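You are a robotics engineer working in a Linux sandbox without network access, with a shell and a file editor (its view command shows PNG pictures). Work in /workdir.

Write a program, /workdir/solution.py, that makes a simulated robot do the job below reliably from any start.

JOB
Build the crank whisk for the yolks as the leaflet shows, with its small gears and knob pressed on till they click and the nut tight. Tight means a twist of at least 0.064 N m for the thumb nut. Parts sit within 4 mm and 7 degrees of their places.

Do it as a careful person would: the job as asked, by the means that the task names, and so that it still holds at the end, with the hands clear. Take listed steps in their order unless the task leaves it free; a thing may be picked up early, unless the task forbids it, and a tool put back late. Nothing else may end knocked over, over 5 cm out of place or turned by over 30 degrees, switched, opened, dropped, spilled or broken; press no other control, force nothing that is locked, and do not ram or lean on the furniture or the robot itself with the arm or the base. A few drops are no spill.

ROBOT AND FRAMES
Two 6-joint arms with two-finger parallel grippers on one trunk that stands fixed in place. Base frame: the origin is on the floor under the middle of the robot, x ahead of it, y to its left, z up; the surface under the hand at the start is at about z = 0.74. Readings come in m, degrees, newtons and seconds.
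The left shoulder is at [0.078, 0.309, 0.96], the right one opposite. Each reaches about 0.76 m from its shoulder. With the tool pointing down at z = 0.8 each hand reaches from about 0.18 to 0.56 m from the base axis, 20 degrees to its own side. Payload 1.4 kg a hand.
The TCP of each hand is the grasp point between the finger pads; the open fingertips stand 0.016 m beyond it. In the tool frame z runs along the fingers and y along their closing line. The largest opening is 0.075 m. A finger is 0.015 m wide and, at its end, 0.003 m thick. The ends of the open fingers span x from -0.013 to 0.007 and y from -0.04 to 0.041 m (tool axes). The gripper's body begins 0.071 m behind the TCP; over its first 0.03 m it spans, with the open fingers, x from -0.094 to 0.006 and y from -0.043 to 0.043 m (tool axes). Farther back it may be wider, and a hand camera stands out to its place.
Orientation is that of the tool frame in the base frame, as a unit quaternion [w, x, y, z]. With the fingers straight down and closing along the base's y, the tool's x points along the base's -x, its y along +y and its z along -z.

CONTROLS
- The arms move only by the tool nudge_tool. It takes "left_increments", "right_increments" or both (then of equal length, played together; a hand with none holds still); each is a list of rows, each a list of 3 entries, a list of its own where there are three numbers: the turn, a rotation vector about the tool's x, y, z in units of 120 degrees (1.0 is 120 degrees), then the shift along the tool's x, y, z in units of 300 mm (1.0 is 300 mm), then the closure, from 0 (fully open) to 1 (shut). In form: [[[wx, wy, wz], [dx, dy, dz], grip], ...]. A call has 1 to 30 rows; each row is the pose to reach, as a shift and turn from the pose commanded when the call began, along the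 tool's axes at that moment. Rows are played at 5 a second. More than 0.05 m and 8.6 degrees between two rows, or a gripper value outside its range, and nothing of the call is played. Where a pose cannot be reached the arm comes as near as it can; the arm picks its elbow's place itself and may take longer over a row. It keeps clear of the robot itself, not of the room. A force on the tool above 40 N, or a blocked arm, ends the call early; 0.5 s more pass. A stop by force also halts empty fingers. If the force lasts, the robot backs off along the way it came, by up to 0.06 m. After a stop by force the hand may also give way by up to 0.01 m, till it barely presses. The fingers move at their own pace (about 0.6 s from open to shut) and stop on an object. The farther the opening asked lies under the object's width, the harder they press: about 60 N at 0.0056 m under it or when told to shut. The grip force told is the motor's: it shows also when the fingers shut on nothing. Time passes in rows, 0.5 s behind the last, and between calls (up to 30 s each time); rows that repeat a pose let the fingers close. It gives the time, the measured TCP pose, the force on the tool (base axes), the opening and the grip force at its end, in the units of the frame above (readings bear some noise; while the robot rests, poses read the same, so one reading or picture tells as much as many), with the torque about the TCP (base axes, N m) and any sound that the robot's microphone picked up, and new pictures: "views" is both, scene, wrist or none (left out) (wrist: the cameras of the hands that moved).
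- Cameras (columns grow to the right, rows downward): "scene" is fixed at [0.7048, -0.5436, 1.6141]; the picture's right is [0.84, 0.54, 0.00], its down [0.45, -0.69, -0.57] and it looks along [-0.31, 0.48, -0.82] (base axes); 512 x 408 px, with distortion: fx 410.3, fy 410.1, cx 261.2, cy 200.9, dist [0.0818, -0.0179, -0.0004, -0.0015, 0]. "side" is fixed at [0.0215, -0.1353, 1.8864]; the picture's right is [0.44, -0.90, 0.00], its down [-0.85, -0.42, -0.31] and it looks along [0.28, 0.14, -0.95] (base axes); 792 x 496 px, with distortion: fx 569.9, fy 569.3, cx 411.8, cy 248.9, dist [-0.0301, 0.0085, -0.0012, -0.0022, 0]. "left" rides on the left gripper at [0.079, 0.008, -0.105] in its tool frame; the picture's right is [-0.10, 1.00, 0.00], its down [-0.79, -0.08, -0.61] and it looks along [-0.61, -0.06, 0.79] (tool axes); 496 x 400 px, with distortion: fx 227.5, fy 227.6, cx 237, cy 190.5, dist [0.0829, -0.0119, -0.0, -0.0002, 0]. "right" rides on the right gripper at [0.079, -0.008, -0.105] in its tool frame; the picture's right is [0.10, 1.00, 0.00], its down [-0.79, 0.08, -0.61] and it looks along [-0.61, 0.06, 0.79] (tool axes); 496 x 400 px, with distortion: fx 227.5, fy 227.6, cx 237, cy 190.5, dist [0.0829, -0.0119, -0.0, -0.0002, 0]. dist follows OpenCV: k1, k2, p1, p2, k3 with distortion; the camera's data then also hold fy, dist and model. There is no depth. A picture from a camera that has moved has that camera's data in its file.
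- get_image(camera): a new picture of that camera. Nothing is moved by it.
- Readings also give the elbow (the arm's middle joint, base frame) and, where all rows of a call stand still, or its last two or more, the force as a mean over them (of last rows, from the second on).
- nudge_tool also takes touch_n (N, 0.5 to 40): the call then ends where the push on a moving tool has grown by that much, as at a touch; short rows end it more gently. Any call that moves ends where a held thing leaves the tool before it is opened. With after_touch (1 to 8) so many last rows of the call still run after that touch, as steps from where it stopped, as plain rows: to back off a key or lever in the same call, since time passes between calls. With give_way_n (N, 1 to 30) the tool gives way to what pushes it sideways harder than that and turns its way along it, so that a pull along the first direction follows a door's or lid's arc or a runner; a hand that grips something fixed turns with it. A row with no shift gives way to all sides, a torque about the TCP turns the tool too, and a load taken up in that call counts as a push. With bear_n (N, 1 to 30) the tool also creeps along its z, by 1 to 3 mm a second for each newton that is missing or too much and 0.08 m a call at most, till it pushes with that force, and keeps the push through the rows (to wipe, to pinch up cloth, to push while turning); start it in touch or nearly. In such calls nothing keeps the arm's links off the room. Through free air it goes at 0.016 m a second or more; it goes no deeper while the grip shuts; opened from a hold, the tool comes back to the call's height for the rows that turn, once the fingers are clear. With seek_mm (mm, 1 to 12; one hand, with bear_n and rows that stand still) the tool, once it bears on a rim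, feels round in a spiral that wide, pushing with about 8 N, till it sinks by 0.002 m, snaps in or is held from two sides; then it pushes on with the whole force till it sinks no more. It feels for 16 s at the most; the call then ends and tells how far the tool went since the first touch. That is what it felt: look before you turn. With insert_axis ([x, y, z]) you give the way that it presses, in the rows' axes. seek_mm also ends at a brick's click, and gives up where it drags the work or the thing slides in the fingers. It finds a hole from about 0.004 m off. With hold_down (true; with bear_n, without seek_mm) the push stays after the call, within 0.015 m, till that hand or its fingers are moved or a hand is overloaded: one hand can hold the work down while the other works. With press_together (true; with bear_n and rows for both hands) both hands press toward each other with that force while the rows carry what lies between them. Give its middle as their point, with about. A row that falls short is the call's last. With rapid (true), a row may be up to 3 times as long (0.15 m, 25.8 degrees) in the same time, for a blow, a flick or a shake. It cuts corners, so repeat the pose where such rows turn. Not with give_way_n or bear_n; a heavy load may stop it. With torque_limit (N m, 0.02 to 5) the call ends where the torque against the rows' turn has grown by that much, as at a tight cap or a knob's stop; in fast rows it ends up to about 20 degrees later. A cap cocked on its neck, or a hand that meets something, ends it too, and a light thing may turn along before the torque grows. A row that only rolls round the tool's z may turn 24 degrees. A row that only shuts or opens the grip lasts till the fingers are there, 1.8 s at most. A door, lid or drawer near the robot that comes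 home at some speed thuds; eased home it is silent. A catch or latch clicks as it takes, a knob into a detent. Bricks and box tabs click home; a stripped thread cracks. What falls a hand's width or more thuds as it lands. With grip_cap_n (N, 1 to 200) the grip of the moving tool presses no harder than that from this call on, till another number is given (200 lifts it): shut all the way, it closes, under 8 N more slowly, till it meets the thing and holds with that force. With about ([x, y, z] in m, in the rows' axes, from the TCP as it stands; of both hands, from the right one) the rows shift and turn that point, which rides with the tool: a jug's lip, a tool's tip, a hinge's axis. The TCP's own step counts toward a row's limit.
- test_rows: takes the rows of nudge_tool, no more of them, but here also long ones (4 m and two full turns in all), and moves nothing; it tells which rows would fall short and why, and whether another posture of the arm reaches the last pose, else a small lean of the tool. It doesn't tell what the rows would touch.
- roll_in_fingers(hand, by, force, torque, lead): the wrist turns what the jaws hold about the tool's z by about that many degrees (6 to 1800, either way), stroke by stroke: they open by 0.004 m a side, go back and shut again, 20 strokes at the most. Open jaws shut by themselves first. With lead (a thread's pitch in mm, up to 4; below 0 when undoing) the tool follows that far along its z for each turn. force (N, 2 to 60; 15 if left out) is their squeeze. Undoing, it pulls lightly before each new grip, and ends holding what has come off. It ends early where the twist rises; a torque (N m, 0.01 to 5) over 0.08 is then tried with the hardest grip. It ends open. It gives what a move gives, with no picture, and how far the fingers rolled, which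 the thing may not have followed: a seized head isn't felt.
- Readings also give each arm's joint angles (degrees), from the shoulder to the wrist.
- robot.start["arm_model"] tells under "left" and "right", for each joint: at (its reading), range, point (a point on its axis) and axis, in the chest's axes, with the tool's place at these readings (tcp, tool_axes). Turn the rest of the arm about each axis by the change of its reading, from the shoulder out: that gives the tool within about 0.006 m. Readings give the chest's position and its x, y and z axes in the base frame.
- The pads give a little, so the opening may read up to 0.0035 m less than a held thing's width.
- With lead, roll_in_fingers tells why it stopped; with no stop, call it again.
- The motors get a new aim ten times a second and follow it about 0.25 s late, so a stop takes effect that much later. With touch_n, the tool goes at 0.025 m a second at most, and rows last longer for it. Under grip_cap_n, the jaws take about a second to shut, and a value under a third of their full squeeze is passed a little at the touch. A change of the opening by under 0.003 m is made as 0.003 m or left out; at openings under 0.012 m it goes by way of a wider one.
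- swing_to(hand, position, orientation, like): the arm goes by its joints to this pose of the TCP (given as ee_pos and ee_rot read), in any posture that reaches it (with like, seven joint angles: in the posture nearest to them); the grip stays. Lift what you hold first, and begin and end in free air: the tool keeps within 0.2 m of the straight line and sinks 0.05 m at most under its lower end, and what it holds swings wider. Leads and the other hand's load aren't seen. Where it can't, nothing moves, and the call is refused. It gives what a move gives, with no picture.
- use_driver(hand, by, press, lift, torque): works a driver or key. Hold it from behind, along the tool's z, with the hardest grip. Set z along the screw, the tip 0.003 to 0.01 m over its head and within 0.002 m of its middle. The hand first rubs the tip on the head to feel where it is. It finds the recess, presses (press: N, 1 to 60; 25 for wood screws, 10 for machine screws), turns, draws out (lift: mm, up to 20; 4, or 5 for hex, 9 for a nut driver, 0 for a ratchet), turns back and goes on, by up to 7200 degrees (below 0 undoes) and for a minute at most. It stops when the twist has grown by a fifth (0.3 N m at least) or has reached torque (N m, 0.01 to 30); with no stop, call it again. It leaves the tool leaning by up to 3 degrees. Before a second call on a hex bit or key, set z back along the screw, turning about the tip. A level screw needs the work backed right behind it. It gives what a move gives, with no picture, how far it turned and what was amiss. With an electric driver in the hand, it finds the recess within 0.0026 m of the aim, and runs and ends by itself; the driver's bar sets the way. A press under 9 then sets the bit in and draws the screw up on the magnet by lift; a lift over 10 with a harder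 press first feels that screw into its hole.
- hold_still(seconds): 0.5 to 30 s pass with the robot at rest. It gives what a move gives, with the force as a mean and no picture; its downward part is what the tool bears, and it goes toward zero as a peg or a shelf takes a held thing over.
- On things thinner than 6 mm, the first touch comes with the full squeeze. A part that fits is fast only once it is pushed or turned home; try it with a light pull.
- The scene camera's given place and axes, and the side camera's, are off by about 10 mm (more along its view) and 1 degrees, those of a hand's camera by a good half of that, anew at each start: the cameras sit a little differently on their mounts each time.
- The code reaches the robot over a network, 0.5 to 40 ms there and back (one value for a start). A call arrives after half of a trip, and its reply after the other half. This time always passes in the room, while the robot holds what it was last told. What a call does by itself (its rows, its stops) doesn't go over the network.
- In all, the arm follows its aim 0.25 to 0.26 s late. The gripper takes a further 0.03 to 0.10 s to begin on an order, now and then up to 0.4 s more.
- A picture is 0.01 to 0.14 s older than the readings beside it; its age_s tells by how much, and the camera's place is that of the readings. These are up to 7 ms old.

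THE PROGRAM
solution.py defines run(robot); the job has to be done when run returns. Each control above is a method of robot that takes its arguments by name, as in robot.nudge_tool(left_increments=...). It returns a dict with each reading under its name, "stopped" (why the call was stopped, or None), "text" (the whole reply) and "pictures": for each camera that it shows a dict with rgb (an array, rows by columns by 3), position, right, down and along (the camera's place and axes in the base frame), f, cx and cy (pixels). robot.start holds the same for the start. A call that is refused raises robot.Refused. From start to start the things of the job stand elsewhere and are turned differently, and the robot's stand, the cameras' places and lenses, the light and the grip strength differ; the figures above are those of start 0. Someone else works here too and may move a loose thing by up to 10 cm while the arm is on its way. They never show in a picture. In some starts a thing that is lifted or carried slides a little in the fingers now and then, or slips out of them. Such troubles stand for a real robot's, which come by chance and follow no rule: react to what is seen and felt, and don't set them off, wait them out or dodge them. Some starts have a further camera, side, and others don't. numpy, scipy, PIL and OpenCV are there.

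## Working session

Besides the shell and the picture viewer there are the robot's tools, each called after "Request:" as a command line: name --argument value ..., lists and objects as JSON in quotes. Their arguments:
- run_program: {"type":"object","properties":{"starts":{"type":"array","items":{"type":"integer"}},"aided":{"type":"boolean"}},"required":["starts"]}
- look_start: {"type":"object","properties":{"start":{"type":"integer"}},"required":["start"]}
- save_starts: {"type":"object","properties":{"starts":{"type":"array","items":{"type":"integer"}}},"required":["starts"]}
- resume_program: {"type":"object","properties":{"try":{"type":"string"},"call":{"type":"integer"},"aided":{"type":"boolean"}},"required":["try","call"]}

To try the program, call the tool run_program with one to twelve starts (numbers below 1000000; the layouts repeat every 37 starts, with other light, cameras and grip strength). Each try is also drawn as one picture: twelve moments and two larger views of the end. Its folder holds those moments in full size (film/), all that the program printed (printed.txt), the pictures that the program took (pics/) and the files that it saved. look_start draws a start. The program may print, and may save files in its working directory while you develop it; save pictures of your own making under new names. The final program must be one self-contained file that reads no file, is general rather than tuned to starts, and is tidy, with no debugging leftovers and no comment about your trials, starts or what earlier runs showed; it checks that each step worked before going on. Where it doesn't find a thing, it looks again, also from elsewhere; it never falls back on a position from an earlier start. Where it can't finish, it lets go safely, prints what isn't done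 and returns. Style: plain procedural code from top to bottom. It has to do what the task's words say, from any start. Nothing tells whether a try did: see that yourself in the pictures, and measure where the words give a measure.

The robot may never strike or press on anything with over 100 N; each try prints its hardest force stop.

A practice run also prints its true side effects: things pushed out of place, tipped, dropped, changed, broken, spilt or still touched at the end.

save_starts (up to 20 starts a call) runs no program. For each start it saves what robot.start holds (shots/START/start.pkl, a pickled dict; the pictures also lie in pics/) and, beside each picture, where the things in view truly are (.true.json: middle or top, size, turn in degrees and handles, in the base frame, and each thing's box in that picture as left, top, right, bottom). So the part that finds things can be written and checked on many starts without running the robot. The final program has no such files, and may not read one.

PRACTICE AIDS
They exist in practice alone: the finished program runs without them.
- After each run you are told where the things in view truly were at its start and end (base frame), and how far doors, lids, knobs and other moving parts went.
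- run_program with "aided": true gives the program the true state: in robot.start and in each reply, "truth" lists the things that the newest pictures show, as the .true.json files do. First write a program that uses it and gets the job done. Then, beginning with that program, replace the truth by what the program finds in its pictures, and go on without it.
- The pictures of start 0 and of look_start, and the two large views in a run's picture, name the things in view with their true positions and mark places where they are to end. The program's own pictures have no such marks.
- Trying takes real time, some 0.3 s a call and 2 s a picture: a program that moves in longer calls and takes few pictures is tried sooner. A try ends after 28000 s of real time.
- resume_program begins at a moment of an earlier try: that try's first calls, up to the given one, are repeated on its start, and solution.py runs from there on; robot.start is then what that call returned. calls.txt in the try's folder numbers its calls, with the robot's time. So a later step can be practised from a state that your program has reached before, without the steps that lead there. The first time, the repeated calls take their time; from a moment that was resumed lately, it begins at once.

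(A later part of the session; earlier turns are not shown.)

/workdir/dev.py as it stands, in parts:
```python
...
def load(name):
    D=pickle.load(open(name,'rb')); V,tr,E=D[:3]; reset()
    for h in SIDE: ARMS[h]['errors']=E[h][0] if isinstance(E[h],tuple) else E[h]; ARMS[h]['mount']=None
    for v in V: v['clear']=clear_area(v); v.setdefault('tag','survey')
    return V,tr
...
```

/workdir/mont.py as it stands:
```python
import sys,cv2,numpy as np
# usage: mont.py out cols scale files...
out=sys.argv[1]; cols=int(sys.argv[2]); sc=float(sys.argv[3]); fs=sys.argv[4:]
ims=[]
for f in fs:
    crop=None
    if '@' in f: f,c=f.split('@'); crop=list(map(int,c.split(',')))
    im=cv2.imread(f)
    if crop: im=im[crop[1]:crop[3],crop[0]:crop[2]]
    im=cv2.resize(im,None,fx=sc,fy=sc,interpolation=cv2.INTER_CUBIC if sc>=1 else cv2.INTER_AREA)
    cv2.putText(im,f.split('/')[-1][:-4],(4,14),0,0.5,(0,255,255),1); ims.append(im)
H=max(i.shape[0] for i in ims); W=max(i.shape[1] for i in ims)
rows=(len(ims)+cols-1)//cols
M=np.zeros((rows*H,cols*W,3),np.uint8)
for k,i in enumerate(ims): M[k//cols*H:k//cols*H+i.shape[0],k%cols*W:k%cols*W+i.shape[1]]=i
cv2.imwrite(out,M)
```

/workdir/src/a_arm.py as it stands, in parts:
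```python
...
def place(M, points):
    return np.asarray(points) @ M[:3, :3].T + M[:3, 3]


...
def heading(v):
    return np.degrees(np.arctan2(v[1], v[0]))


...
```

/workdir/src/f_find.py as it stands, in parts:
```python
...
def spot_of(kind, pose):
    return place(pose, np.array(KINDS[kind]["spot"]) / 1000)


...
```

Request:
run_program --starts '[2,3,6,7,8,9]' --aided true

```text
start 2: the program ran to its end; ended at 596 s after 267 calls; force stops 0; side effects: whisk board is still touched; picture: runs/026_start2/film.png
truly, at the start (base frame, m): beating bowl middle [0.38, 0.249, 0.784], turned -83.0 degrees; wire beater middle [0.351, 0.387, 0.76], turned -16.0 degrees; wire beater middle [0.582, 0.29, 0.755], turned 112.0 degrees; gear lid middle [0.487, 0.565, 0.789], turned -20.0 degrees; drive gear middle [0.464, -0.233, 0.766], turned 177.0 degrees; gear cover middle [0.504, 0.028, 0.767], turned -87.0 degrees; crank arm middle [0.436, 0.121, 0.75], turned 5.0 degrees; small gear middle [0.343, 0.118, 0.748], turned 39.0 degrees; small gear middle [0.339, -0.217, 0.75], turned 27.0 degrees; thumb nut middle [0.314, -0.01, 0.757], turned -145.0 degrees; crank knob middle [0.299, -0.129, 0.762], turned -73.0 degrees; gear board middle [0.432, -0.03, 0.745], turned -87.0 degrees; beater board middle [0.426, 0.524, 0.753], turned -97.0 degrees
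truly, at the end (base frame, m): beating bowl middle [0.38, 0.249, 0.784], turned -83.0 degrees; wire beater middle [0.41, 0.472, 0.765], turned -152.0 degrees; wire beater middle [0.582, 0.29, 0.755], turned 112.0 degrees; gear lid middle [0.488, 0.565, 0.789], turned -20.0 degrees; drive gear middle [0.464, -0.233, 0.766], turned 177.0 degrees; gear cover middle [0.504, 0.028, 0.767], turned -87.0 degrees; crank arm middle [0.436, 0.121, 0.75], turned 5.0 degrees; small gear middle [0.343, 0.118, 0.748], turned 39.0 degrees; small gear middle [0.339, -0.217, 0.75], turned 27.0 degrees; thumb nut middle [0.314, -0.01, 0.757], turned -145.0 degrees; crank knob middle [0.299, -0.129, 0.762], turned -73.0 degrees; beater board middle [0.426, 0.524, 0.753], turned -97.0 degrees
Not done: the fingers do not get round the beater
Not done: row 1 steps farther than a row can; nothing moved
Not done: not fitted: beater, beater, lid, small gear, small gear, drive gear, cover, crank, nut, knob

start 3: the program crashed; ended at 1973 s after 932 calls; force stops 0; side effects: whisk nut is still touched; picture: runs/026_start3/film.png
truly, at the start (base frame, m): beating bowl middle [0.548, 0.13, 0.784], turned -90.0 degrees; wire beater middle [0.402, 0.479, 0.756], turned 70.0 degrees; wire beater middle [0.41, 0.073, 0.755], turned -133.0 degrees; gear lid middle [0.625, 0.431, 0.789], turned -61.0 degrees; drive gear middle [0.496, -0.319, 0.773], turned 104.0 degrees; gear cover middle [0.668, -0.064, 0.767], turned 109.0 degrees; crank arm middle [0.67, 0.119, 0.75], turned 123.0 degrees; small gear middle [0.526, 0.014, 0.748], turned 8.0 degrees; small gear middle [0.467, -0.04, 0.758], turned -150.0 degrees; thumb nut middle [0.51, -0.151, 0.757], turned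 -44.0 degrees; crank knob middle [0.708, -0.412, 0.752], turned -60.0 degrees; beater board middle [0.552, 0.397, 0.753], turned -107.0 degrees; gear board middle [0.583, -0.17, 0.745], turned -89.0 degrees
truly, at the end (base frame, m): beating bowl middle [0.45, 0.114, 0.784], turned 62.0 degrees; wire beater middle [0.474, 0.126, 0.796], turned 108.0 degrees; wire beater middle [0.455, 0.088, 0.796], turned 18.0 degrees; gear lid middle [0.438, 0.09, 0.857], turned 63.0 degrees; drive gear middle [0.428, 0.125, 0.859], turned -157.0 degrees; gear cover middle [0.451, 0.113, 0.85], turned 64.0 degrees; crank arm middle [0.453, 0.125, 0.878], turned 0.0 degrees; small gear middle [0.455, 0.088, 0.842], turned 27.0 degrees; small gear middle [0.475, 0.126, 0.842], turned 63.0 degrees; thumb nut middle [0.428, 0.125, 0.899], turned 168.0 degrees; crank knob middle [0.708, -0.412, 0.752], turned -60.0 degrees; beater board middle [0.552, 0.397, 0.753], turned -107.0 degrees; gear board middle [0.586, -0.17, 0.745], turned -89.0 degrees
Traceback (most recent call last):
  File "solution.py", line 2491, in run
    if not attempt(fit_part, *step):
           ~~~~~~~^^^^^^^^^^^^^^^^^
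  File "solution.py", line 2464, in attempt
    step(*arguments)
    ~~~~^^^^^^^^^^^^
  File "solution.py", line 2422, in fit_part
    done = screw_down(hand) if kind == "nut" else True
           ~~~~~~~~~~^^^^^^
  File "solution.py", line 2348, in screw_down
    way = joints_for(hand, poses)
  File "solution.py", line 185, in joints_for
    q = backward(hand, aim)
  File "solution.py", line 139, in backward
    R = M[..., :3, :3]
        ~^^^^^^^^^^^^^
IndexError: too many indices for array: array is 1-dimensional, but 2 were indexed

start 6: the program crashed; ended at 1816 s after 864 calls; force stops 0; side effects: whisk nut is still touched; picture: runs/026_start6/film.png
truly, at the start (base frame, m): beating bowl middle [0.513, 0.207, 0.784], turned -86.0 degrees; wire beater middle [0.509, 0.427, 0.765], turned 178.0 degrees; wire beater middle [0.502, 0.338, 0.755], turned 86.0 degrees; gear lid middle [0.701, 0.558, 0.789], turned 12.0 degrees; drive gear middle [0.511, -0.213, 0.771], turned 70.0 degrees; gear cover middle [0.582, -0.001, 0.767], turned 167.0 degrees; crank arm middle [0.678, 0.133, 0.75], turned 132.0 degrees; small gear middle [0.429, -0.163, 0.758], turned -157.0 degrees; small gear middle [0.39, 0.031, 0.748], turned 61.0 degrees; thumb nut middle [0.601, -0.236, 0.747], turned -3.0 degrees; crank knob middle [0.683, -0.116, 0.762], turned -101.0 degrees; gear board middle [0.568, -0.05, 0.745], turned -90.0 degrees
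truly, at the end (base frame, m): beating bowl middle [0.449, 0.195, 0.784], turned -177.0 degrees; wire beater middle [0.427, 0.209, 0.796], turned 141.0 degrees; wire beater middle [0.469, 0.211, 0.796], turned 154.0 degrees; gear lid middle [0.476, 0.196, 0.857], turned -176.0 degrees; drive gear middle [0.45, 0.169, 0.859], turned 171.0 degrees; gear cover middle [0.449, 0.193, 0.85], turned -178.0 degrees; crank arm middle [0.437, 0.191, 0.878], turned 120.0 degrees; small gear middle [0.468, 0.21, 0.842], turned -106.0 degrees; small gear middle [0.427, 0.209, 0.842], turned -77.0 degrees; thumb nut middle [0.45, 0.169, 0.899], turned -45.0 degrees; crank knob middle [0.678, -0.116, 0.762], turned -165.0 degrees; gear board middle [0.568, -0.05, 0.745], turned -90.0 degrees; beater board middle [0.594, 0.508, 0.753], turned -92.0 degrees; whisk leaflet middle [0.874, 0.231, 0.873], turned -88.0 degrees
Traceback (most recent call last):
  File "solution.py", line 2491, in run
    if not attempt(fit_part, *step):
           ~~~~~~~^^^^^^^^^^^^^^^^^
  File "solution.py", line 2464, in attempt
    step(*arguments)
    ~~~~^^^^^^^^^^^^
  File "solution.py", line 2422, in fit_part
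    done = screw_down(hand) if kind == "nut" else True
           ~~~~~~~~~~^^^^^^
  File "solution.py", line 2348, in screw_down
    way = joints_for(hand, poses)
  File "solution.py", line 185, in joints_for
    q = backward(hand, aim)
  File "solution.py", line 139, in backward
    R = M[..., :3, :3]
        ~^^^^^^^^^^^^^
IndexError: too many indices for array: array is 1-dimensional, but 2 were indexed

start 7: the program ran to its end; ended at 3562 s after 1767 calls; force stops 0; side effects: none; picture: runs/026_start7/film.png
truly, at the start (base frame, m): beating bowl middle [0.483, -0.008, 0.784], turned -95.0 degrees; wire beater middle [0.621, 0.197, 0.756], turned -162.0 degrees; wire beater middle [0.376, -0.02, 0.755], turned 24.0 degrees; gear lid middle [0.545, 0.395, 0.789], turned -99.0 degrees; drive gear middle [0.624, -0.407, 0.771], turned 123.0 degrees; gear cover middle [0.618, -0.185, 0.767], turned -19.0 degrees; crank arm middle [0.352, -0.181, 0.76], turned 136.0 degrees; small gear middle [0.663, -0.068, 0.748], turned 172.0 degrees; small gear middle [0.34, -0.371, 0.75], turned -148.0 degrees; thumb nut middle [0.532, -0.437, 0.747], turned -176.0 degrees; crank knob middle [0.334, -0.308, 0.752], turned 162.0 degrees; beater board middle [0.523, 0.33, 0.753], turned -87.0 degrees; gear board middle [0.511, -0.251, 0.745], turned -87.0 degrees
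truly, at the end (base frame, m): beating bowl middle [0.486, 0.082, 0.784], turned 152.0 degrees; wire beater middle [0.512, 0.085, 0.796], turned 111.0 degrees; wire beater middle [0.476, 0.105, 0.796], turned 172.0 degrees; gear lid middle [0.509, 0.067, 0.857], turned 150.0 degrees; drive gear middle [0.473, 0.059, 0.859], turned -164.0 degrees; gear cover middle [0.487, 0.081, 0.85], turned 150.0 degrees; crank arm middle [0.474, 0.084, 0.878], turned 88.0 degrees; small gear middle [0.512, 0.085, 0.842], turned -110.0 degrees; small gear middle [0.476, 0.104, 0.842], turned -123.0 degrees; thumb nut middle [0.436, 0.494, 0.747], turned 167.0 degrees; crank knob middle [0.334, -0.308, 0.752], turned 162.0 degrees; beater board middle [0.523, 0.33, 0.753], turned -87.0 degrees
Not done: the nut cannot be taken the right way round
Not done: not fitted: nut, knob

start 8: the program ran to its end; ended at 2122 s after 1003 calls; force stops 0; side effects: none; picture: runs/026_start8/film.png
truly, at the start (base frame, m): beating bowl middle [0.505, 0.143, 0.784], turned -87.0 degrees; wire beater middle [0.396, 0.214, 0.755], turned 27.0 degrees; wire beater middle [0.348, 0.29, 0.755], turned -71.0 degrees; gear lid middle [0.583, 0.418, 0.789], turned 116.0 degrees; drive gear middle [0.474, -0.049, 0.776], turned -70.0 degrees; gear cover middle [0.625, -0.05, 0.767], turned -121.0 degrees; crank arm middle [0.33, 0.08, 0.75], turned -78.0 degrees; small gear middle [0.318, -0.203, 0.748], turned 41.0 degrees; small gear middle [0.507, -0.253, 0.748], turned -31.0 degrees; thumb nut middle [0.627, 0.071, 0.747], turned -91.0 degrees; crank knob middle [0.396, 0.081, 0.752], turned -165.0 degrees; beater board middle [0.522, 0.424, 0.753], turned -87.0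 degrees
truly, at the end (base frame, m): beating bowl middle [0.406, -0.332, 0.784], turned 31.0 degrees; wire beater middle [0.397, -0.357, 0.796], turned 20.0 degrees; wire beater middle [0.433, -0.334, 0.796], turned 43.0 degrees; gear lid middle [0.384, -0.347, 0.857], turned 34.0 degrees; drive gear middle [0.392, -0.312, 0.859], turned -105.0 degrees; gear cover middle [0.405, -0.333, 0.85], turned 34.0 degrees; crank arm middle [0.414, -0.325, 0.878], turned -32.0 degrees; small gear middle [0.433, -0.333, 0.842], turned 53.0 degrees; small gear middle [0.397, -0.357, 0.842], turned 56.0 degrees; thumb nut middle [0.392, -0.312, 0.893], turned -119.0 degrees; crank knob middle [0.442, -0.343, 0.891], turned 124.0 degrees; beater board middle [0.522, 0.424, 0.753], turned -87.0 degrees

start 9: the program ran to its end; ended at 2572 s after 1235 calls; force stops 0; side effects: none; picture: runs/026_start9/film.png
truly, at the start (base frame, m): beating bowl middle [0.38, 0.153, 0.784], turned -95.0 degrees; wire beater middle [0.349, 0.297, 0.756], turned 11.0 degrees; wire beater middle [0.501, 0.333, 0.765], turned 96.0 degrees; gear lid middle [0.482, 0.504, 0.789], turned -89.0 degrees; drive gear middle [0.424, -0.21, 0.776], turned -165.0 degrees; gear cover middle [0.545, -0.041, 0.765], turned -177.0 degrees; crank arm middle [0.355, -0.043, 0.76], turned -55.0 degrees; small gear middle [0.552, 0.067, 0.748], turned 129.0 degrees; small gear middle [0.225, -0.222, 0.748], turned -29.0 degrees; thumb nut middle [0.521, -0.27, 0.757], turned 136.0 degrees; crank knob middle [0.337, -0.275, 0.762], turned -168.0 degrees; gear board middle [0.413, -0.146, 0.745], turned -91.0 degrees; beater board middle [0.412, 0.442, 0.753], turned -101.0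 degrees
truly, at the end (base frame, m): beating bowl middle [0.327, 0.104, 0.784], turned -176.0 degrees; wire beater middle [0.347, 0.121, 0.796], turned 16.0 degrees; wire beater middle [0.305, 0.118, 0.796], turned 4.0 degrees; gear lid middle [0.354, 0.105, 0.857], turned -176.0 degrees; drive gear middle [0.329, 0.078, 0.859], turned -83.0 degrees; gear cover middle [0.328, 0.104, 0.85], turned -177.0 degrees; crank arm middle [0.316, 0.1, 0.878], turned 120.0 degrees; small gear middle [0.305, 0.117, 0.842], turned 112.0 degrees; small gear middle [0.348, 0.121, 0.842], turned 4.0 degrees; thumb nut middle [0.329, 0.078, 0.893], turned -150.0 degrees; crank knob middle [0.3, 0.129, 0.891], turned -123.0 degrees; beater board middle [0.412, 0.442, 0.753], turned -101.0 degrees
```

```bash
cd /workdir; sed -n 60,110p tmp/top.txt; for s in 2 3 6 7 8 9; do echo == $s; grep -h 'TROUBLE\|JUDGE\|REACH\|twist' runs/026_start$s/log.txt | cut -c1-250; done
```

```text
  PID USER      PR  NI    VIRT    RES    SHR S  %CPU  %MEM     TIME+ COMMAND
 6327 agent     20   0  746832 344808  60524 R  46.0   8.5   1:02.06 python3.13
 6333 agent     20   0  704444 301928  60208 R  41.8   7.4   0:53.69 python3.13
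 6339 agent     20   0  711684 309372  60252 R  37.6   7.6   0:52.76 python3.13
 6359 agent     20   0  706600 304740  60424 R  37.6   7.5   0:48.97 python3.13
    1 root      10 -10   73232  19220   9956 S   0.0   0.5   1:03.61 process_a+
    2 root      20   0       0      0      0 S   0.0   0.0   0:00.00 kthreadd
    3 root      20   0       0      0      0 S   0.0   0.0   0:00.00 pool_work+
    4 root       0 -20       0      0      0 I   0.0   0.0   0:00.00 kworker/R+
    5 root       0 -20       0      0      0 I   0.0   0.0   0:00.00 kworker/R+
18:39:36
MiB Mem :   3984.7 total,   1626.3 free,   2046.3 used,    549.2 buff/cache     
MiB Swap:      0.0 total,      0.0 free,      0.0 used.   1938.4 avail Mem 

  PID USER      PR  NI    VIRT    RES    SHR S  %CPU  %MEM     TIME+ COMMAND
 6327 agent     20   0  759876 357856  60524 R  35.9   8.8   1:19.18 python3.13
 6339 agent     20   0  758192 356048  60420 R  35.9   8.7   1:17.21 python3.13
 6343 agent     20   0  726960 324072  60304 R  35.9   7.9   1:12.58 python3.13
 6333 agent     20   0  740112 337700  60376 R  31.4   8.3   1:11.19 python3.13
 6351 agent     20   0  728432 326612  60508 R  31.4   8.0   1:07.29 python3.13
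 6359 agent     20   0  717884 316260  60592 R  31.4   7.8   1:08.59 python3.13
    1 root      10 -10   73232  19220   9956 S   0.0   0.5   1:03.88 process_a+
    2 root      20   0       0      0      0 S   0.0   0.0   0:00.00 kthreadd
    3 root      20   0       0      0      0 S   0.0   0.0   0:00.00 pool_work+
18:40:36
MiB Mem :   3984.7 total,   1544.5 free,   2165.0 used,    512.2 buff/cache     
MiB Swap:      0.0 total,      0.0 free,      0.0 used.   1819.7 avail Mem 

  PID USER      PR  NI    VIRT    RES    SHR S  %CPU  %MEM     TIME+ COMMAND
 6327 agent     20   0  761852 359832  60524 R  34.7   8.8   1:40.41 python3.13
 6333 agent     20   0  752140 349780  60376 R  34.7   8.6   1:30.79 python3.13
 6343 agent     20   0  755168 352180  60304 R  34.7   8.6   1:32.63 python3.13
 6351 agent     20   0  761756 359940  60508 R  34.7   8.8   1:26.13 python3.13
 6359 agent     20   0  750940 349268  60592 R  34.7   8.6   1:27.80 python3.13
 6339 agent     20   0  758192 356052  60420 R  29.7   8.7   1:36.18 python3.13
    1 root      10 -10   73232  19220   9956 S   0.0   0.5   1:04.16 process_a+
    2 root      20   0       0      0      0 S   0.0   0.0   0:00.00 kthreadd
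    3 root      20   0       0      0      0 S   0.0   0.0   0:00.00 pool_work+
18:41:36
MiB Mem :   3984.7 total,   1334.2 free,   2401.3 used,    486.2 buff/cache     
MiB Swap:      0.0 total,      0.0 free,      0.0 used.   1583.5 avail Mem 

  PID USER      PR  NI    VIRT    RES    SHR S  %CPU  %MEM     TIME+ COMMAND
 6333 agent     20   0  795968 393504  60376 R  31.5   9.6   1:51.63 python3.13
 6339 agent     20   0  788332 386192  60420 R  31.5   9.5   1:55.84 python3.13
 6343 agent     20   0  779748 376760  60304 R  31.5   9.2   1:50.72 python3.13
 6351 agent     20   0  779148 377332  60508 R  31.5   9.2   1:44.48 python3.13
 6359 agent     20   0  803444 401772  60592 R  31.5   9.8   1:48.03 python3.13
 6327 agent     20   0  841036 439016  60524 R  27.0  10.8   2:00.68 python3.13
    1 root      10 -10   73232  19220   9956 S   0.0   0.5   1:04.44 process_a+
== 2
[102 24s] REACH right [ 77.  32.   8. -44. -40.  58.] 0.025 0.119 [ 84.  33.  14. -57. -45.  55.]
[145 215s] TROUBLE the fingers do not get round the beater ['attempt', 'fit_part', 'fetch', 'pick']
[163 221s] TROUBLE the fingers do not get round the beater ['attempt', 'fit_part', 'fetch', 'pick']
[179 226s] TROUBLE the fingers do not get round the beater ['attempt', 'fit_part', 'fetch', 'pick']
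[195 231s] TROUBLE the fingers do not get round the beater ['attempt', 'fit_part', 'fetch', 'pick']
[211 236s] TROUBLE the fingers do not get round the beater ['attempt', 'fit_part', 'fetch', 'pick']
[227 239s] TROUBLE the fingers do not get round the beater ['attempt', 'fit_part', 'fetch', 'pick']
[246 245s] TROUBLE the fingers do not get round the beater ['attempt', 'fit_part', 'fetch', 'pick']
[262 250s] TROUBLE the fingers do not get round the beater ['attempt', 'fit_part', 'fetch', 'pick']
[267 250s] JUDGE ('beate', -218, 57, 25, -69, 105) ('beate', -16, 205, 15, -165, 105) ('lid', -300, 146, 49, 63, 0) ('gear', 489, 25, 26, -100, 0) ('cover', 234, 96, 27, -4, 0) ('arm', 134, 40, 10, 88, 0) ('gear', 126, -53, 8, 122, 0) ('gear', 458, -
== 3
[213 194s] TROUBLE the beater is not in the fingers ['attempt', 'fit_part', 'fetch', 'pick']
[242 212s] TROUBLE the beater is not in the fingers ['attempt', 'fit_part', 'fetch', 'pick']
== 6
== 7
[150 183s] TROUBLE the whisk is not where it was ['attempt', 'fit_part', 'line_up']
[444 270s] TROUBLE the small gear cannot be brought home as it is held ['attempt', 'fit_part', 'line_up']
[472 276s] TROUBLE the small gear cannot be brought home as it is held ['attempt', 'fit_part', 'line_up']
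[853 380s] TROUBLE the nut cannot be taken the right way round ['attempt', 'fit_part', 'fetch']
[976 417s] TROUBLE the nut cannot be taken the right way round ['attempt', 'fit_part', 'fetch']
[1103 452s] TROUBLE the nut cannot be taken the right way round ['attempt', 'fit_part', 'fetch']
[1235 488s] TROUBLE the nut cannot be taken the right way round ['attempt', 'fit_part', 'fetch']
[1372 526s] TROUBLE the nut cannot be taken the right way round ['attempt', 'fit_part', 'fetch']
[1502 558s] TROUBLE the nut cannot be taken the right way round ['attempt', 'fit_part', 'fetch']
[1630 588s] TROUBLE the nut cannot be taken the right way round ['attempt', 'fit_part', 'fetch']
[1762 620s] TROUBLE the nut cannot be taken the right way round ['attempt', 'fit_part', 'fetch']
[1767 620s] JUDGE ('beate', -22, -15, 56, -41, 1) ('beate', 20, -16, 56, 20, 1) ('lid', -27, 2, 117, -2, 0) ('gear', 1, 26, 119, 44, 0) ('cover', -1, 0, 110, -2, 0) ('arm', 12, 4, 138, -64, 4) ('gear', -22, -15, 102, 98, 1) ('gear', 19, -15, 102, 85,
== 8
[433 249s] TROUBLE the small gear cannot be brought home as it is held ['attempt', 'fit_part', 'line_up']
[997 351s] lid twist 2.69 0.838 [('beating', 31.0), ('gear li', 34.0), ('crank a', -32.0), ('thumb n', -119.0)]
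[1003 352s] JUDGE ('beate', -21, -17, 56, -11, 1) ('beate', 22, -16, 56, 12, 1) ('lid', -27, -2, 117, 3, 0) ('gear', -2, 24, 119, -136, 0) ('cover', -1, 0, 110, 3, 0) ('arm', 10, 2, 138, -63, 2) ('gear', 23, -15, 102, 22, 1) ('gear', -21, -17, 102, 2
== 9
[169 185s] TROUBLE the whisk is not where it was ['attempt', 'fit_part', 'line_up']
[272 222s] TROUBLE the left arm was stopped on its way: stopped in row 1 (left hand): the held thing left the tool; the commanded pose is now the measured one ['attempt', 'fit_part', 'line_up', 'go_to', 'travel']
[326 242s] TROUBLE the beater cannot be brought home as it is held ['attempt', 'fit_part', 'line_up']
[358 252s] TROUBLE the beater cannot be brought home as it is held ['attempt', 'fit_part', 'line_up']
[411 268s] TROUBLE the beater cannot be brought home as it is held ['attempt', 'fit_part', 'line_up']
[582 332s] REACH right [ 26.   6.  56. -53. -16. -72.] 0.004 0.229 [ 26.   6.  56. -53. -15. -74.]
[599 336s] TROUBLE the small gear is not in the fingers ['attempt', 'fit_part', 'fetch', 'pick']
[670 351s] REACH right [ 63.  11.  44. -89.  10.  97.] 0.023 0.216 [  76.   17.   43. -105.  -13.   74.]
[1230 457s] lid twist 1.337 0.57 [('beating', -176.0), ('gear li', -176.0), ('crank a', 120.0), ('thumb n', -150.0)]
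[1235 457s] JUDGE ('beate', -21, -16, 56, -168, 1) ('beate', 21, -16, 56, -180, 1) ('lid', -27, 1, 117, 0, 0) ('gear', 0, 26, 119, 93, 0) ('cover', -1, 0, 110, -1, 0) ('arm', 11, 3, 138, -64, 2) ('gear', 21, -15, 102, -72, 1) ('gear', -22, -15, 102, 
```

```bash
cd /workdir && ./L 026_start2 60 | head -90
```

```text
== 026_start2
[102 24s] > nudge right hand out of reach, approached as far as the arm can: row 5 (row 5: the arm would meet the robot's body; short by 0.018 m and 4.0 degrees)
[102 24s] REACH right [77. 32. 8. -44. -40. 58.] 0.025 0.119 [84. 33. 14. -57. -45. 55.]
[102 50s] survey 47 0.277
[103 181s] CHECKPOINT survey
[109 184s] inspect bowl [1.2, 1.23] trust 1.23 moved [-0.57 -0.4 0.09] tilt 0.076
[109 199s] place 0.431 0.931 [0.4 -0.09] 90.0
[109 202s] place 0.436 0.936 [0.4 -0.07] 150.0
[109 204s] place 0.438 0.438 [0.39 0.25] -83.551
[109 204s] CHECKPOINT before beater
[113 206s] inspect beater [0.85, 0.83] trust 0.85 moved [-0.99 -0.45 0.24] tilt 112.738
[113 210s] plan beater left direct inf cost 7.94 lean -96 take 0.428 own 3.774 stage
[117 210s] hover beater 1.573 [1.42 0.37 -0.36]
[122 210s] gripped beater gap 4.5 60.4 off [-0.36 -0.31 -1.73]
[127 210s] put beater [1.54 0.27 -0.26] gap 4.5
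[133 213s] inspect beater [0.7, 1.26] trust 1.264 moved [2.05 0.91 -0.75] tilt 106.454
[133 215s] plan beater left direct 5.472 cost 5.472 lean 72 take 1.322 own 3.262 
[136 215s] hover beater 1.615 [-0.3 1.46 -1.76]
[145 215s] held up at 0 [0.65 1.13 8.87]
[145 215s] TROUBLE the fingers do not get round the beater ['attempt', 'fit_part', 'fetch', 'pick']
[152 218s] inspect beater [1.19, 1.12] trust 1.187 moved [-0.49 1.05 0.49] tilt 105.793
[152 220s] plan beater left direct 5.97 cost 5.97 lean 72 take 1.82 own 3.262 
[156 221s] hover beater 1.63 [-0.25 0.22 -1.52]
[163 221s] held up at 0 [1.84 1.92 6.24]
[163 221s] TROUBLE the fingers do not get round the beater ['attempt', 'fit_part', 'fetch', 'pick']
[170 224s] inspect beater [1.0, 1.0] trust 1.003 moved [-0.05 1.02 -0.26] tilt 106.162
[170 225s] plan beater left direct 6.624 cost 6.624 lean 72 take 2.474 own 3.262 
[173 226s] hover beater 1.636 [-0.01 -0.65 -1.04]
[179 226s] held up at 0 [0.59 0.05 7.73]
[179 226s] TROUBLE the fingers do not get round the beater ['attempt', 'fit_part', 'fetch', 'pick']
[186 229s] inspect beater [1.13, 1.19] trust 1.194 moved [-0.91 0.72 0.87] tilt 104.979
[186 231s] plan beater left direct 5.647 cost 5.647 lean 72 take 1.497 own 3.262 
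[189 231s] hover beater 1.557 [0.39 -0.75 -0.59]
[195 231s] held up at 0 [0.17 0.16 3.9 ]
[195 231s] TROUBLE the fingers do not get round the beater ['attempt', 'fit_part', 'fetch', 'pick']
[202 234s] inspect beater [1.16, 1.22] trust 1.224 moved [0.21 0.47 -0.73] tilt 105.916
[202 236s] plan beater left direct 6.067 cost 6.067 lean 72 take 1.917 own 3.262 
[205 236s] hover beater 1.502 [0.75 -0.99 -0.63]
[211 236s] held up at 0 [0.34 0.78 6.72]
[211 236s] TROUBLE the fingers do not get round the beater ['attempt', 'fit_part', 'fetch', 'pick']
[218 237s] inspect beater [1.34] trust 1.336 moved [-0.11 -0.58 0.29] tilt 105.564
[218 239s] plan beater left direct 6.819 cost 6.819 lean 72 take 2.091 own 3.491 
[221 239s] hover beater 1.451 [0.85 -0.87 -0.57]
[227 239s] held up at 0 [0.38 0.95 6.83]
[227 239s] TROUBLE the fingers do not get round the beater ['attempt', 'fit_part', 'fetch', 'pick']
[234 242s] inspect beater [0.7, 0.99] trust 0.994 moved [-0.37 -0.96 -0.22] tilt 105.845
[234 244s] plan beater left direct 7.455 cost 7.455 lean 72 take 3.799 own 2.787 
[237 245s] hover beater 1.493 [1.19 0.91 -0.72]
[246 245s] held up at 0 [0.54 0.82 9.33]
[246 245s] TROUBLE the fingers do not get round the beater ['attempt', 'fit_part', 'fetch', 'pick']
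[253 248s] inspect beater [1.06, 1.13] trust 1.128 moved [0.96 -0.18 0.08] tilt 105.742
[253 250s] plan beater left direct 6.313 cost 6.313 lean 72 take 2.164 own 3.262 
[256 250s] hover beater 1.492 [0.81 0.83 -0.88]
[262 250s] held up at 0 [0.74 1.36 7.62]
[262 250s] TROUBLE the fingers do not get round the beater ['attempt', 'fit_part', 'fetch', 'pick']
[267 250s] JUDGE ('beate', -218, 57, 25, -69, 105) ('beate', -16, 205, 15, -165, 105) ('lid', -300, 146, 49, 63, 0) ('gear', 489, 25, 26, -100, 0) ('cover', 234, 96, 27, -4, 0) ('arm', 134, 40, 10, 88, 0) ('gear', 126, -
```

```bash
cd /workdir && grep python tmp/top.txt | awk '{print $6}' | sort -n | tail -3; ls runs/026_start2/*.jpg | head -20; python3 mont.py tmp/m.png 1 1 runs/026_start2/s0133_*.jpg runs/026_start2/s0136_*.jpg runs/026_start2/s0152_*.jpg; cat src/d_parts.py
```

```text
462828
478816
486276
runs/026_start2/s0109_inspectbowl.jpg
runs/026_start2/s0113_inspectbeater.jpg
runs/026_start2/s0117_hoverbeater.jpg
runs/026_start2/s0133_inspectbeater.jpg
runs/026_start2/s0136_hoverbeater.jpg
runs/026_start2/s0152_inspectbeater.jpg
runs/026_start2/s0156_hoverbeater.jpg
runs/026_start2/s0170_inspectbeater.jpg
runs/026_start2/s0173_hoverbeater.jpg
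runs/026_start2/s0186_inspectbeater.jpg
runs/026_start2/s0189_hoverbeater.jpg
runs/026_start2/s0202_inspectbeater.jpg
runs/026_start2/s0205_hoverbeater.jpg
runs/026_start2/s0218_inspectbeater.jpg
runs/026_start2/s0221_hoverbeater.jpg
runs/026_start2/s0234_inspectbeater.jpg
runs/026_start2/s0237_hoverbeater.jpg
runs/026_start2/s0253_inspectbeater.jpg
runs/026_start2/s0256_hoverbeater.jpg


def toothed(count, root, tip, root_width, tip_width):
    corners = ((root, -root_width), (tip, -tip_width), (tip, tip_width), (root, root_width))
    return [yaw_turn(360 * k / count)[:2, :2] @ corner for k in range(count) for corner in corners]


def block(x0, x1, y0, y1, low, high):
    return prism([(x0, y0), (x1, y0), (x1, y1), (x0, y1)], low, high)


def surface(solids, spacing=0.0025):
    """Points spread over shapes, to keep clear of."""
    points = []
    for solid in solids:
        if solid["kind"] == "wire":
            points.append(along_lines(solid["path"][:-1], solid["path"][1:], spacing)[0])
        elif solid["kind"] == "prism":
            flat = solid["outline"]
            grid = np.stack(np.meshgrid(*[np.arange(a, b, spacing) for a, b in zip(flat.min(0), flat.max(0))]), -1)
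            grid = grid.reshape(-1, 2)
            grid = grid[inside([solid], np.c_[grid, np.full(len(grid), (solid["low"] + solid["high"]) / 2)])]
            rim = along_lines(flat, np.roll(flat, -1, 0), spacing)[0]
            levels = np.linspace(solid["low"], solid["high"], 2 + int((solid["high"] - solid["low"]) / spacing))
            points += [np.c_[grid, np.full(len(grid), z)] for z in levels[[0, -1]]]
            points += [np.c_[rim, np.full(len(rim), z)] for z in levels]
        else:
            profile = solid["profile"]
            for r, z in np.r_[profile, along_lines(profile, np.roll(profile, -1, 0), spacing)[0]]:
                angle = np.arange(0, 1, 1 / np.ceil(1 + 6.3 * r / spacing)) * 2 * np.pi
                points.append(solid["at"] + np.c_[r * np.cos(angle), r * np.sin(angle), z + 0 * angle])
    return np.concatenate(points)


# Sizes are in mm, from the middle of each part's foot.
SOCKETS = [(21, -16), (-21, -16)]
POST = (0, 25)
CAGE = [(3, 19.7), (14.7, 22.4), (19.1, 32.1), (18.2, 46), (10.7, 56), (3, 65.3)]
SHAPES = {
    "bowl": [revolved([(0, 0), (61.5, 0), (62.3, 5.5), (0, 5.5)]),
             revolved([(58, 6), (69.6, 88), (67, 88), (55.3, 6)], clear=True)]
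    + [revolved([(0, 5), (8.7, 5), (8.7, 25), (5.85, 25), (2.8, 22), (2.8, 7), (0, 7)], *at) for at in SOCKETS],
    "beater": [revolved([(0, 0), (1.1, 0), (2.66, 2.1), (2.66, 97.6), (0, 97.6)])]
    + [wire([yaw_turn(30 + 60 * k) @ (r, 0, z) for r, z in CAGE], 0.9) for k in range(6)],
    "lid": [revolved([(0, 0), (65.5, 0), (65.5, 8.9), (73.4, 8.9), (74.55, 20.8), (68.5, 20.8), (68.5, 15), (0, 15)]),
            revolved([(0, 14), (4.8, 14), (4.8, 69), (2.8, 69.5), (2.5, 79), (0, 79)], *POST),
            block(-126.5, -73, -10.7, 10.7, 12, 24.5)]
    + [revolved([(0, 14.9), (3.4, 14.9), (3.4, 15.05), (0, 15.05)], *at) for at in SOCKETS],
    "small gear": [prism(toothed(12, 10.14, 13.41, 1.83, 0.96), 0, 10),
                   revolved([(0, 9.99), (7.5, 9.99), (7.5, 15), (6.4, 16), (0, 16)])],
    "drive gear": [prism(toothed(33, 32.1, 35.15, 2.0, 0.8), 0, 8.8),
                   revolved([(5.1, 8.79), (10.25, 8.79), (10.25, 36.5), (8, 36.5), (8, 52), (5.1, 52)])],
    "cover": [revolved([(0, 0), (67.5, 0), (67.5, 19.4), (0, 19.4)], clear=True),
              revolved([(11.6, 22), (17, 22), (17, 35), (11.6, 35)], *POST)],
    "crank": [revolved([(8.4, 0), (15, 0), (15, 15.8), (8.4, 15.8)]),
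              prism([(12, -7.45)] + [(57.8 + 7.45 * np.sin(a), -7.45 * np.cos(a)) for a in np.linspace(0, np.pi, 7)]
                    + [(12, 7.45)], 0, 3.3),
              revolved([(0, 1), (3.83, 1), (3.83, 17.3), (1.9, 20), (0, 20)], 58.1, 0)],
    "nut": [revolved([(3.05, 0), (13.55, 0), (13.55, 3), (12.3, 3.5), (12.3, 14.9), (3.05, 14.9)])],
    "knob": [revolved([(6.1, 0), (9.4, 0), (9.55, 15.3), (12.3, 22), (12.36, 31.7), (11, 34.4), (6.7, 38.1), (0, 38.1),
                       (0, 16), (4.3, 16), (4.3, 2)])],
    "green board": [block(-135, 135, -155, 155, 0, 10)],
    "wooden board": [block(-125, 125, -145, 145, 0, 10)]
    + [revolved([(3, 9), (11, 9), (11, 26), (3, 26)], x, -102) for x in (-50, 50)],
    "leaflet": [block(-210, 210, 0, 285, -3, 0)],
}
HULLS = dict(SHAPES, **{
    "beater": [SHAPES["beater"][0], revolved([(r + 0.5, z) for r, z in CAGE])],
    "small gear": [revolved([(0, 0), (11.5, 0), (11.5, 8), (10.5, 10), (7.5, 10), (7.5, 16), (0, 16)])],
    "drive gear": [revolved([(0, 0), (33.5, 0), (33.5, 9), (0, 9)]), SHAPES["drive gear"][1]],
})
SKINS = {kind: surface(solids, 0.006 if kind == "leaflet" else 0.0025) for kind, solids in HULLS.items()}
BOARDS = ("green board", "wooden board")

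# count: how many there are; shade: redness, blueness and lightness against the table (None for steel);
# spot, size: the middle of its patch in a picture, and its blur; yaw_step: how finely its turn is searched;
# repeat: after how many degrees it looks the same; rests: the tilts at which it lies still, the usual one first;
# support: the share of its edges that pictures of it show at the least.
KINDS = {
    "bowl": dict(count=1, shade=(-0.57, -0.02, -0.28), spot=(0, 0, 5), size=40, yaw_step=6, repeat=360,
                 rests=[0], support=0.42),
    "lid": dict(count=1, shade=(-0.66, -0.01, -0.1), spot=(0, 0, 15), size=45, yaw_step=4, repeat=360,
                rests=[0], support=0.55),
    "drive gear": dict(count=1, shade=(0.85, -0.23, -0.48), spot=(0, 0, 12), size=18, yaw_step=3.6, repeat=360 / 33,
                       rests=[0, 120], support=0.3),
    "small gear": dict(count=2, shade=(0.26, -1.02, -0.6), spot=(0, 0, 8), size=6, yaw_step=10, repeat=30,
                       rests=[0, 117, 180], support=0.24),
    "nut": dict(count=1, shade=(0, 0, -0.97), spot=(0, 0, 7), size=6, yaw_step=360, repeat=360,
                rests=[0, 92, 180], support=0.58),
    "knob": dict(count=1, shade=(0.25, -0.37, -0.15), spot=(0, 0, 21), size=6, yaw_step=360, repeat=360,
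                 rests=[82, 0, 180], support=0.45),
    "cover": dict(count=1, shade=(0.04, -0.12, 0.15), spot=(0, 25, 34), size=2, yaw_step=5, repeat=360,
                  rests=[0], support=0.42),
    "beater": dict(count=2, shade=None, spot=(0, 0, 44), size=8, yaw_step=20, repeat=60,
                   rests=[105], support=0.4),
    "crank": dict(count=1, shade=None, spot=(12, 0, 8), size=8, yaw_step=8, repeat=360,
                  rests=[0], support=0.48),
}
```

View /workdir/tmp/m.png

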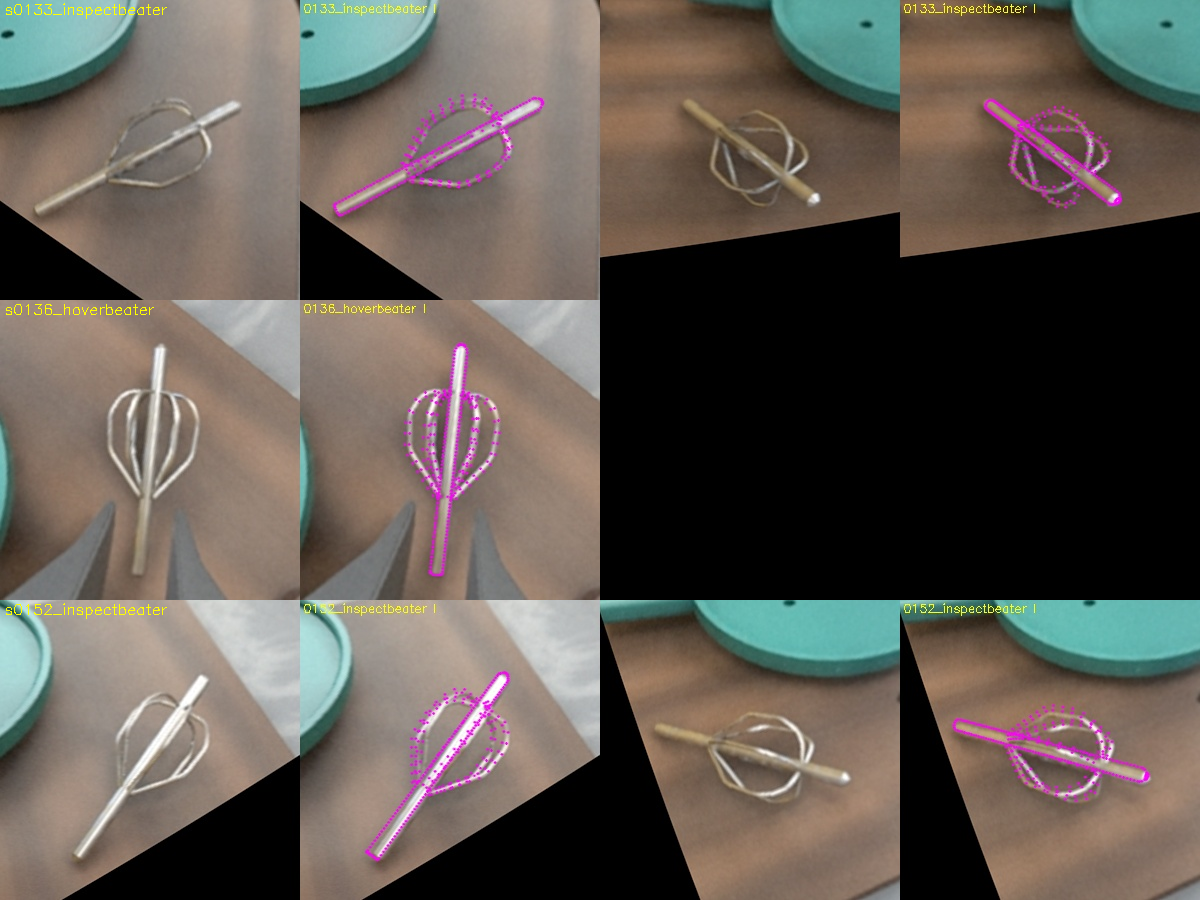

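View /workdir/runs/026_start2/film.png

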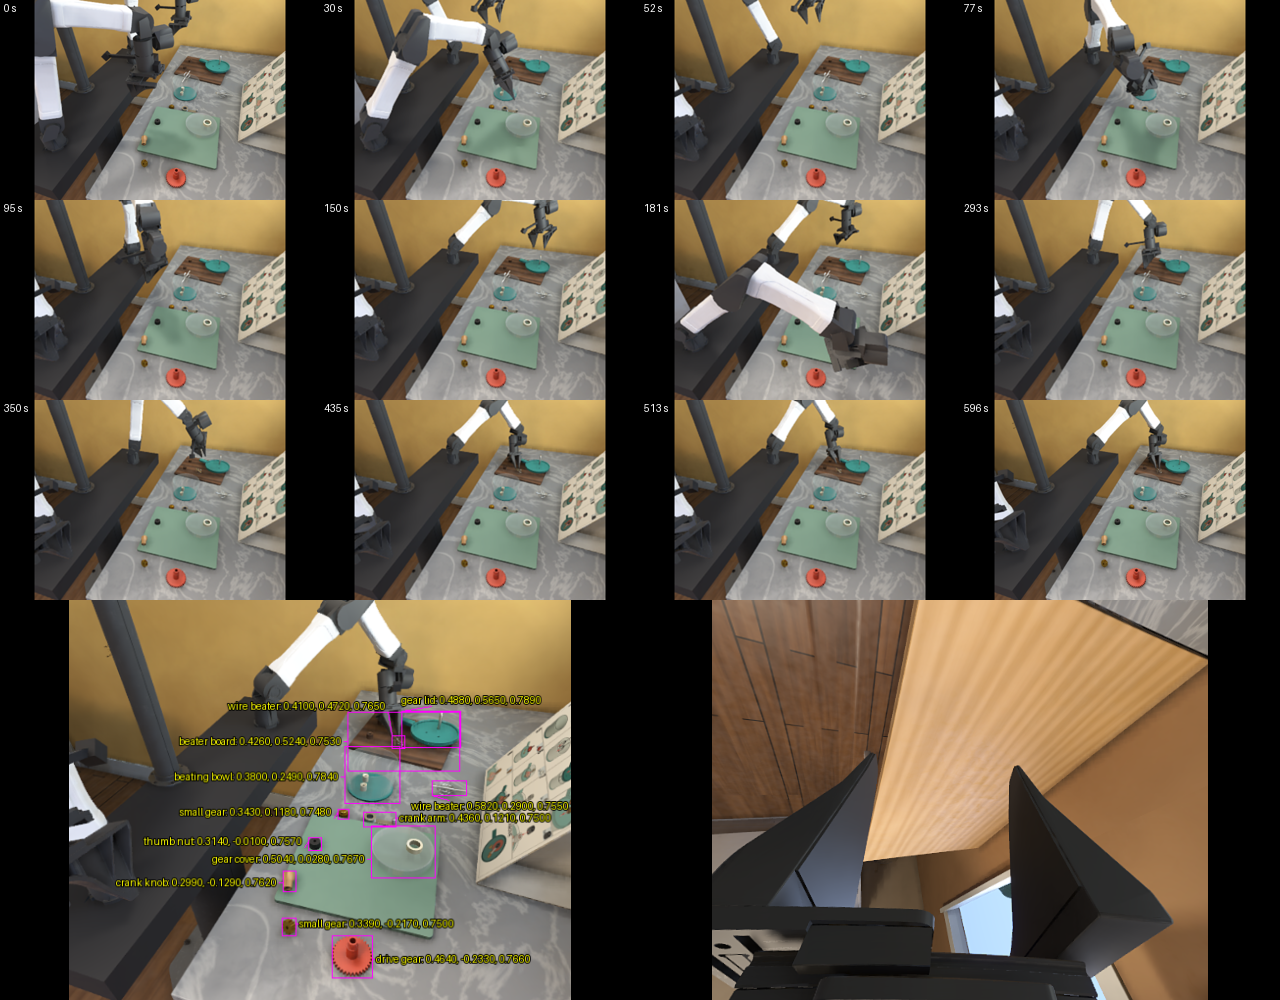

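```bash
cd /workdir && cat > t.py <<'E'
from dev import *
import gzip
for f in sorted(glob.glob('runs/026_start2/s01[1-5]*beater.pgz')):
    V,items,th,tab,tr=pickle.load(gzip.open(f))
    k,M=items[0]; print(f[-25:],spot_of(k,M).round(4),M[:3,3].round(4),place(M,(0,0,.0976)).round(4),[(t['centre']) for t in tr if 'wire' in t['name']])
print([(t['kind'],t['pose'][:3,3].round(3),heading(t['pose'][:2,0])) for t in th if 'board' in t['kind']])
E
python3 t.py; sed -n 125,150p runs/026_start2/calls.txt | cut -c1-260; tail -8 runs/026_start2/calls.txt | cut -c1-300; cat dev.py
```

```text
2/s0113_inspectbeater.pgz [0.36 0.39 0.76] [0.37 0.43 0.78] [0.35 0.34 0.74] [[0.351, 0.387, 0.76], [0.582, 0.29, 0.755]]
rt2/s0117_hoverbeater.pgz [0.36 0.39 0.76] [0.38 0.43 0.78] [0.35 0.34 0.74] [[0.351, 0.387, 0.76], [0.582, 0.29, 0.755]]
2/s0133_inspectbeater.pgz [0.42 0.47 0.77] [0.44 0.43 0.78] [0.4  0.51 0.75] [[0.409, 0.472, 0.765], [0.582, 0.29, 0.755]]
rt2/s0136_hoverbeater.pgz [0.42 0.47 0.77] [0.44 0.43 0.78] [0.4  0.51 0.75] [[0.409, 0.472, 0.765], [0.582, 0.29, 0.755]]
2/s0152_inspectbeater.pgz [0.42 0.47 0.77] [0.44 0.43 0.78] [0.4  0.51 0.75] [[0.409, 0.472, 0.765], [0.582, 0.29, 0.755]]
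rt2/s0156_hoverbeater.pgz [0.42 0.47 0.77] [0.44 0.43 0.78] [0.4  0.51 0.75] [[0.409, 0.472, 0.765], [0.582, 0.29, 0.755]]
[('green board', array([ 0.44, -0.03,  0.74]), np.float64(-87.39827223423583)), ('wooden board', array([0.44, 0.52, 0.74]), np.float64(82.72906567871911))]
125 328.7 s nudge_tool
126 330.4 s nudge_tool
127 332.1 s nudge_tool
128 333.9 s nudge_tool
129 336.4 s nudge_tool
130 339.0 s nudge_tool
131 339.0 s get_image
132 344.1 s nudge_tool
133 344.1 s get_image
134 349.7 s nudge_tool
135 353.5 s nudge_tool
136 353.5 s get_image
137 355.6 s nudge_tool
138 357.3 s nudge_tool
139 358.6 s nudge_tool
140 360.0 s nudge_tool
141 361.3 s nudge_tool
142 362.6 s nudge_tool
143 364.3 s nudge_tool
144 366.0 s nudge_tool
145 368.0 s nudge_tool
146 368.7 s nudge_tool
147 371.0 s nudge_tool
148 371.7 s nudge_tool
149 376.6 s nudge_tool
150 376.6 s get_image
259 588.6 s nudge_tool
260 590.1 s nudge_tool
261 591.9 s nudge_tool
262 593.8 s nudge_tool
263 595.7 s nudge_tool
264 595.8 s get_image
265 595.8 s get_image
266 595.8 s get_image
import glob,pickle,time,sys,os
for _f in sorted(glob.glob('/workdir/src/[a-y]_*.py')): exec(compile(open(_f).read(),_f,'exec'))
np.set_printoptions(precision=2,suppress=True,linewidth=170)
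WORLD.update(floor=TABLE,random=np.random.default_rng(0),things=[])
def note(*a): pass
def snap(*a,**k): pass
def reset():
    for h in SIDE: ARMS[h]=dict(errors=ERROR_MEAN.copy(),held=None)
def bgr(im): return cv2.cvtColor(im,cv2.COLOR_RGB2BGR)
def tile(ims,cols,path='/workdir/tmp/a.png'):
    H=max(i.shape[0] for i in ims); W=max(i.shape[1] for i in ims); rows=(len(ims)+cols-1)//cols
    M=np.zeros((rows*H,cols*W,3),np.uint8)
    for k,i in enumerate(ims): M[k//cols*H:k//cols*H+i.shape[0],k%cols*W:k%cols*W+i.shape[1]]=i if i.ndim==3 else i[...,None]
    cv2.imwrite(path,bgr(M))
def show_err(h):
    e=ARMS[h]['errors']; sc=np.r_[[1000]*3,[57.3]*9,[1000]*3,[57.3]*7,1]; at=0 if h=='left' else 23
    print(h,e*sc); print('  +-',np.sqrt(np.diag(WORLD['doubt']))[at:at+23]*sc)
def virt(v,P,size,px=300,gamma=.75):
    """upright virtual pinhole view centred on P"""
    eye=v['camera'][:3,3]; d=unit(P-eye); r=unit(np.cross(d,UP)); dn=np.cross(d,r); a=(np.arange(px)-px/2+.5)*size/px
    uv=project(v,P+a[None,:,None]*r+a[:,None,None]*dn).astype(np.float32)
    im=cv2.remap(v['rgb'],uv,None,cv2.INTER_CUBIC); im=(255*(im/255)**gamma).astype(np.uint8)
    def to(Q):
        X=np.asarray(Q)-eye; X=X/(X@d)[...,None]*np.linalg.norm(P-eye); return np.stack([X@r,X@dn],-1)*px/size+px/2-.5
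    return im,to
def overlay(v,solids,pose,size,px=300,covers=(),centre=None,label=''):
    P,_=part_edges(solids,pose,v,covers); c=(P.min(0)+P.max(0))/2 if centre is None else centre
    im,to=virt(v,c,size,px)
    for p in to(P): cv2.circle(im,tuple(np.round(p*8).astype(int)),6,(255,0,255),-1,cv2.LINE_AA,3)
    cv2.putText(im,label,(3,12),0,.4,(255,255,0)); return im
def load(name):
    D=pickle.load(open(name,'rb')); V,tr,E=D[:3]; reset()
    for h in SIDE: ARMS[h]['errors']=E[h][0] if isinstance(E[h],tuple) else E[h]; ARMS[h]['mount']=None
    for v in V: v['clear']=clear_area(v); v.setdefault('tag','survey')
    return V,tr
import gzip
def unsnap(f):
    V,items,things,table,tr=pickle.load(gzip.open(f))
    for v in V: v['rgb']=cv2.imdecode(v['rgb'],1); v['clear']=v['clear'].astype(np.float32)
    WORLD.update(things=things,table=table,doubted=[],failures=0); return V,items,tr
def true_pose(kind,tr):
    name,off={'bowl':('beating bowl',(0,0,.044)),'lid':('gear lid',(-.0267,0,.0393)),'crank':('crank arm',(.025,0,.01))}[kind]
    T=[t for t in tr if t['name']==name]
    if not T: return None
    R=yaw_turn(T[0]['yaw']); return frame(R,np.array(T[0]['centre'])-R@off)
def unck(run,call):
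    W,A,T=pickle.load(open(f'/workdir/runs/{run}/ck_{call}.pkl','rb')); WORLD.update(W); ARMS.update(A); WORLD.setdefault('failures',0); WORLD.pop('trees',None)
```

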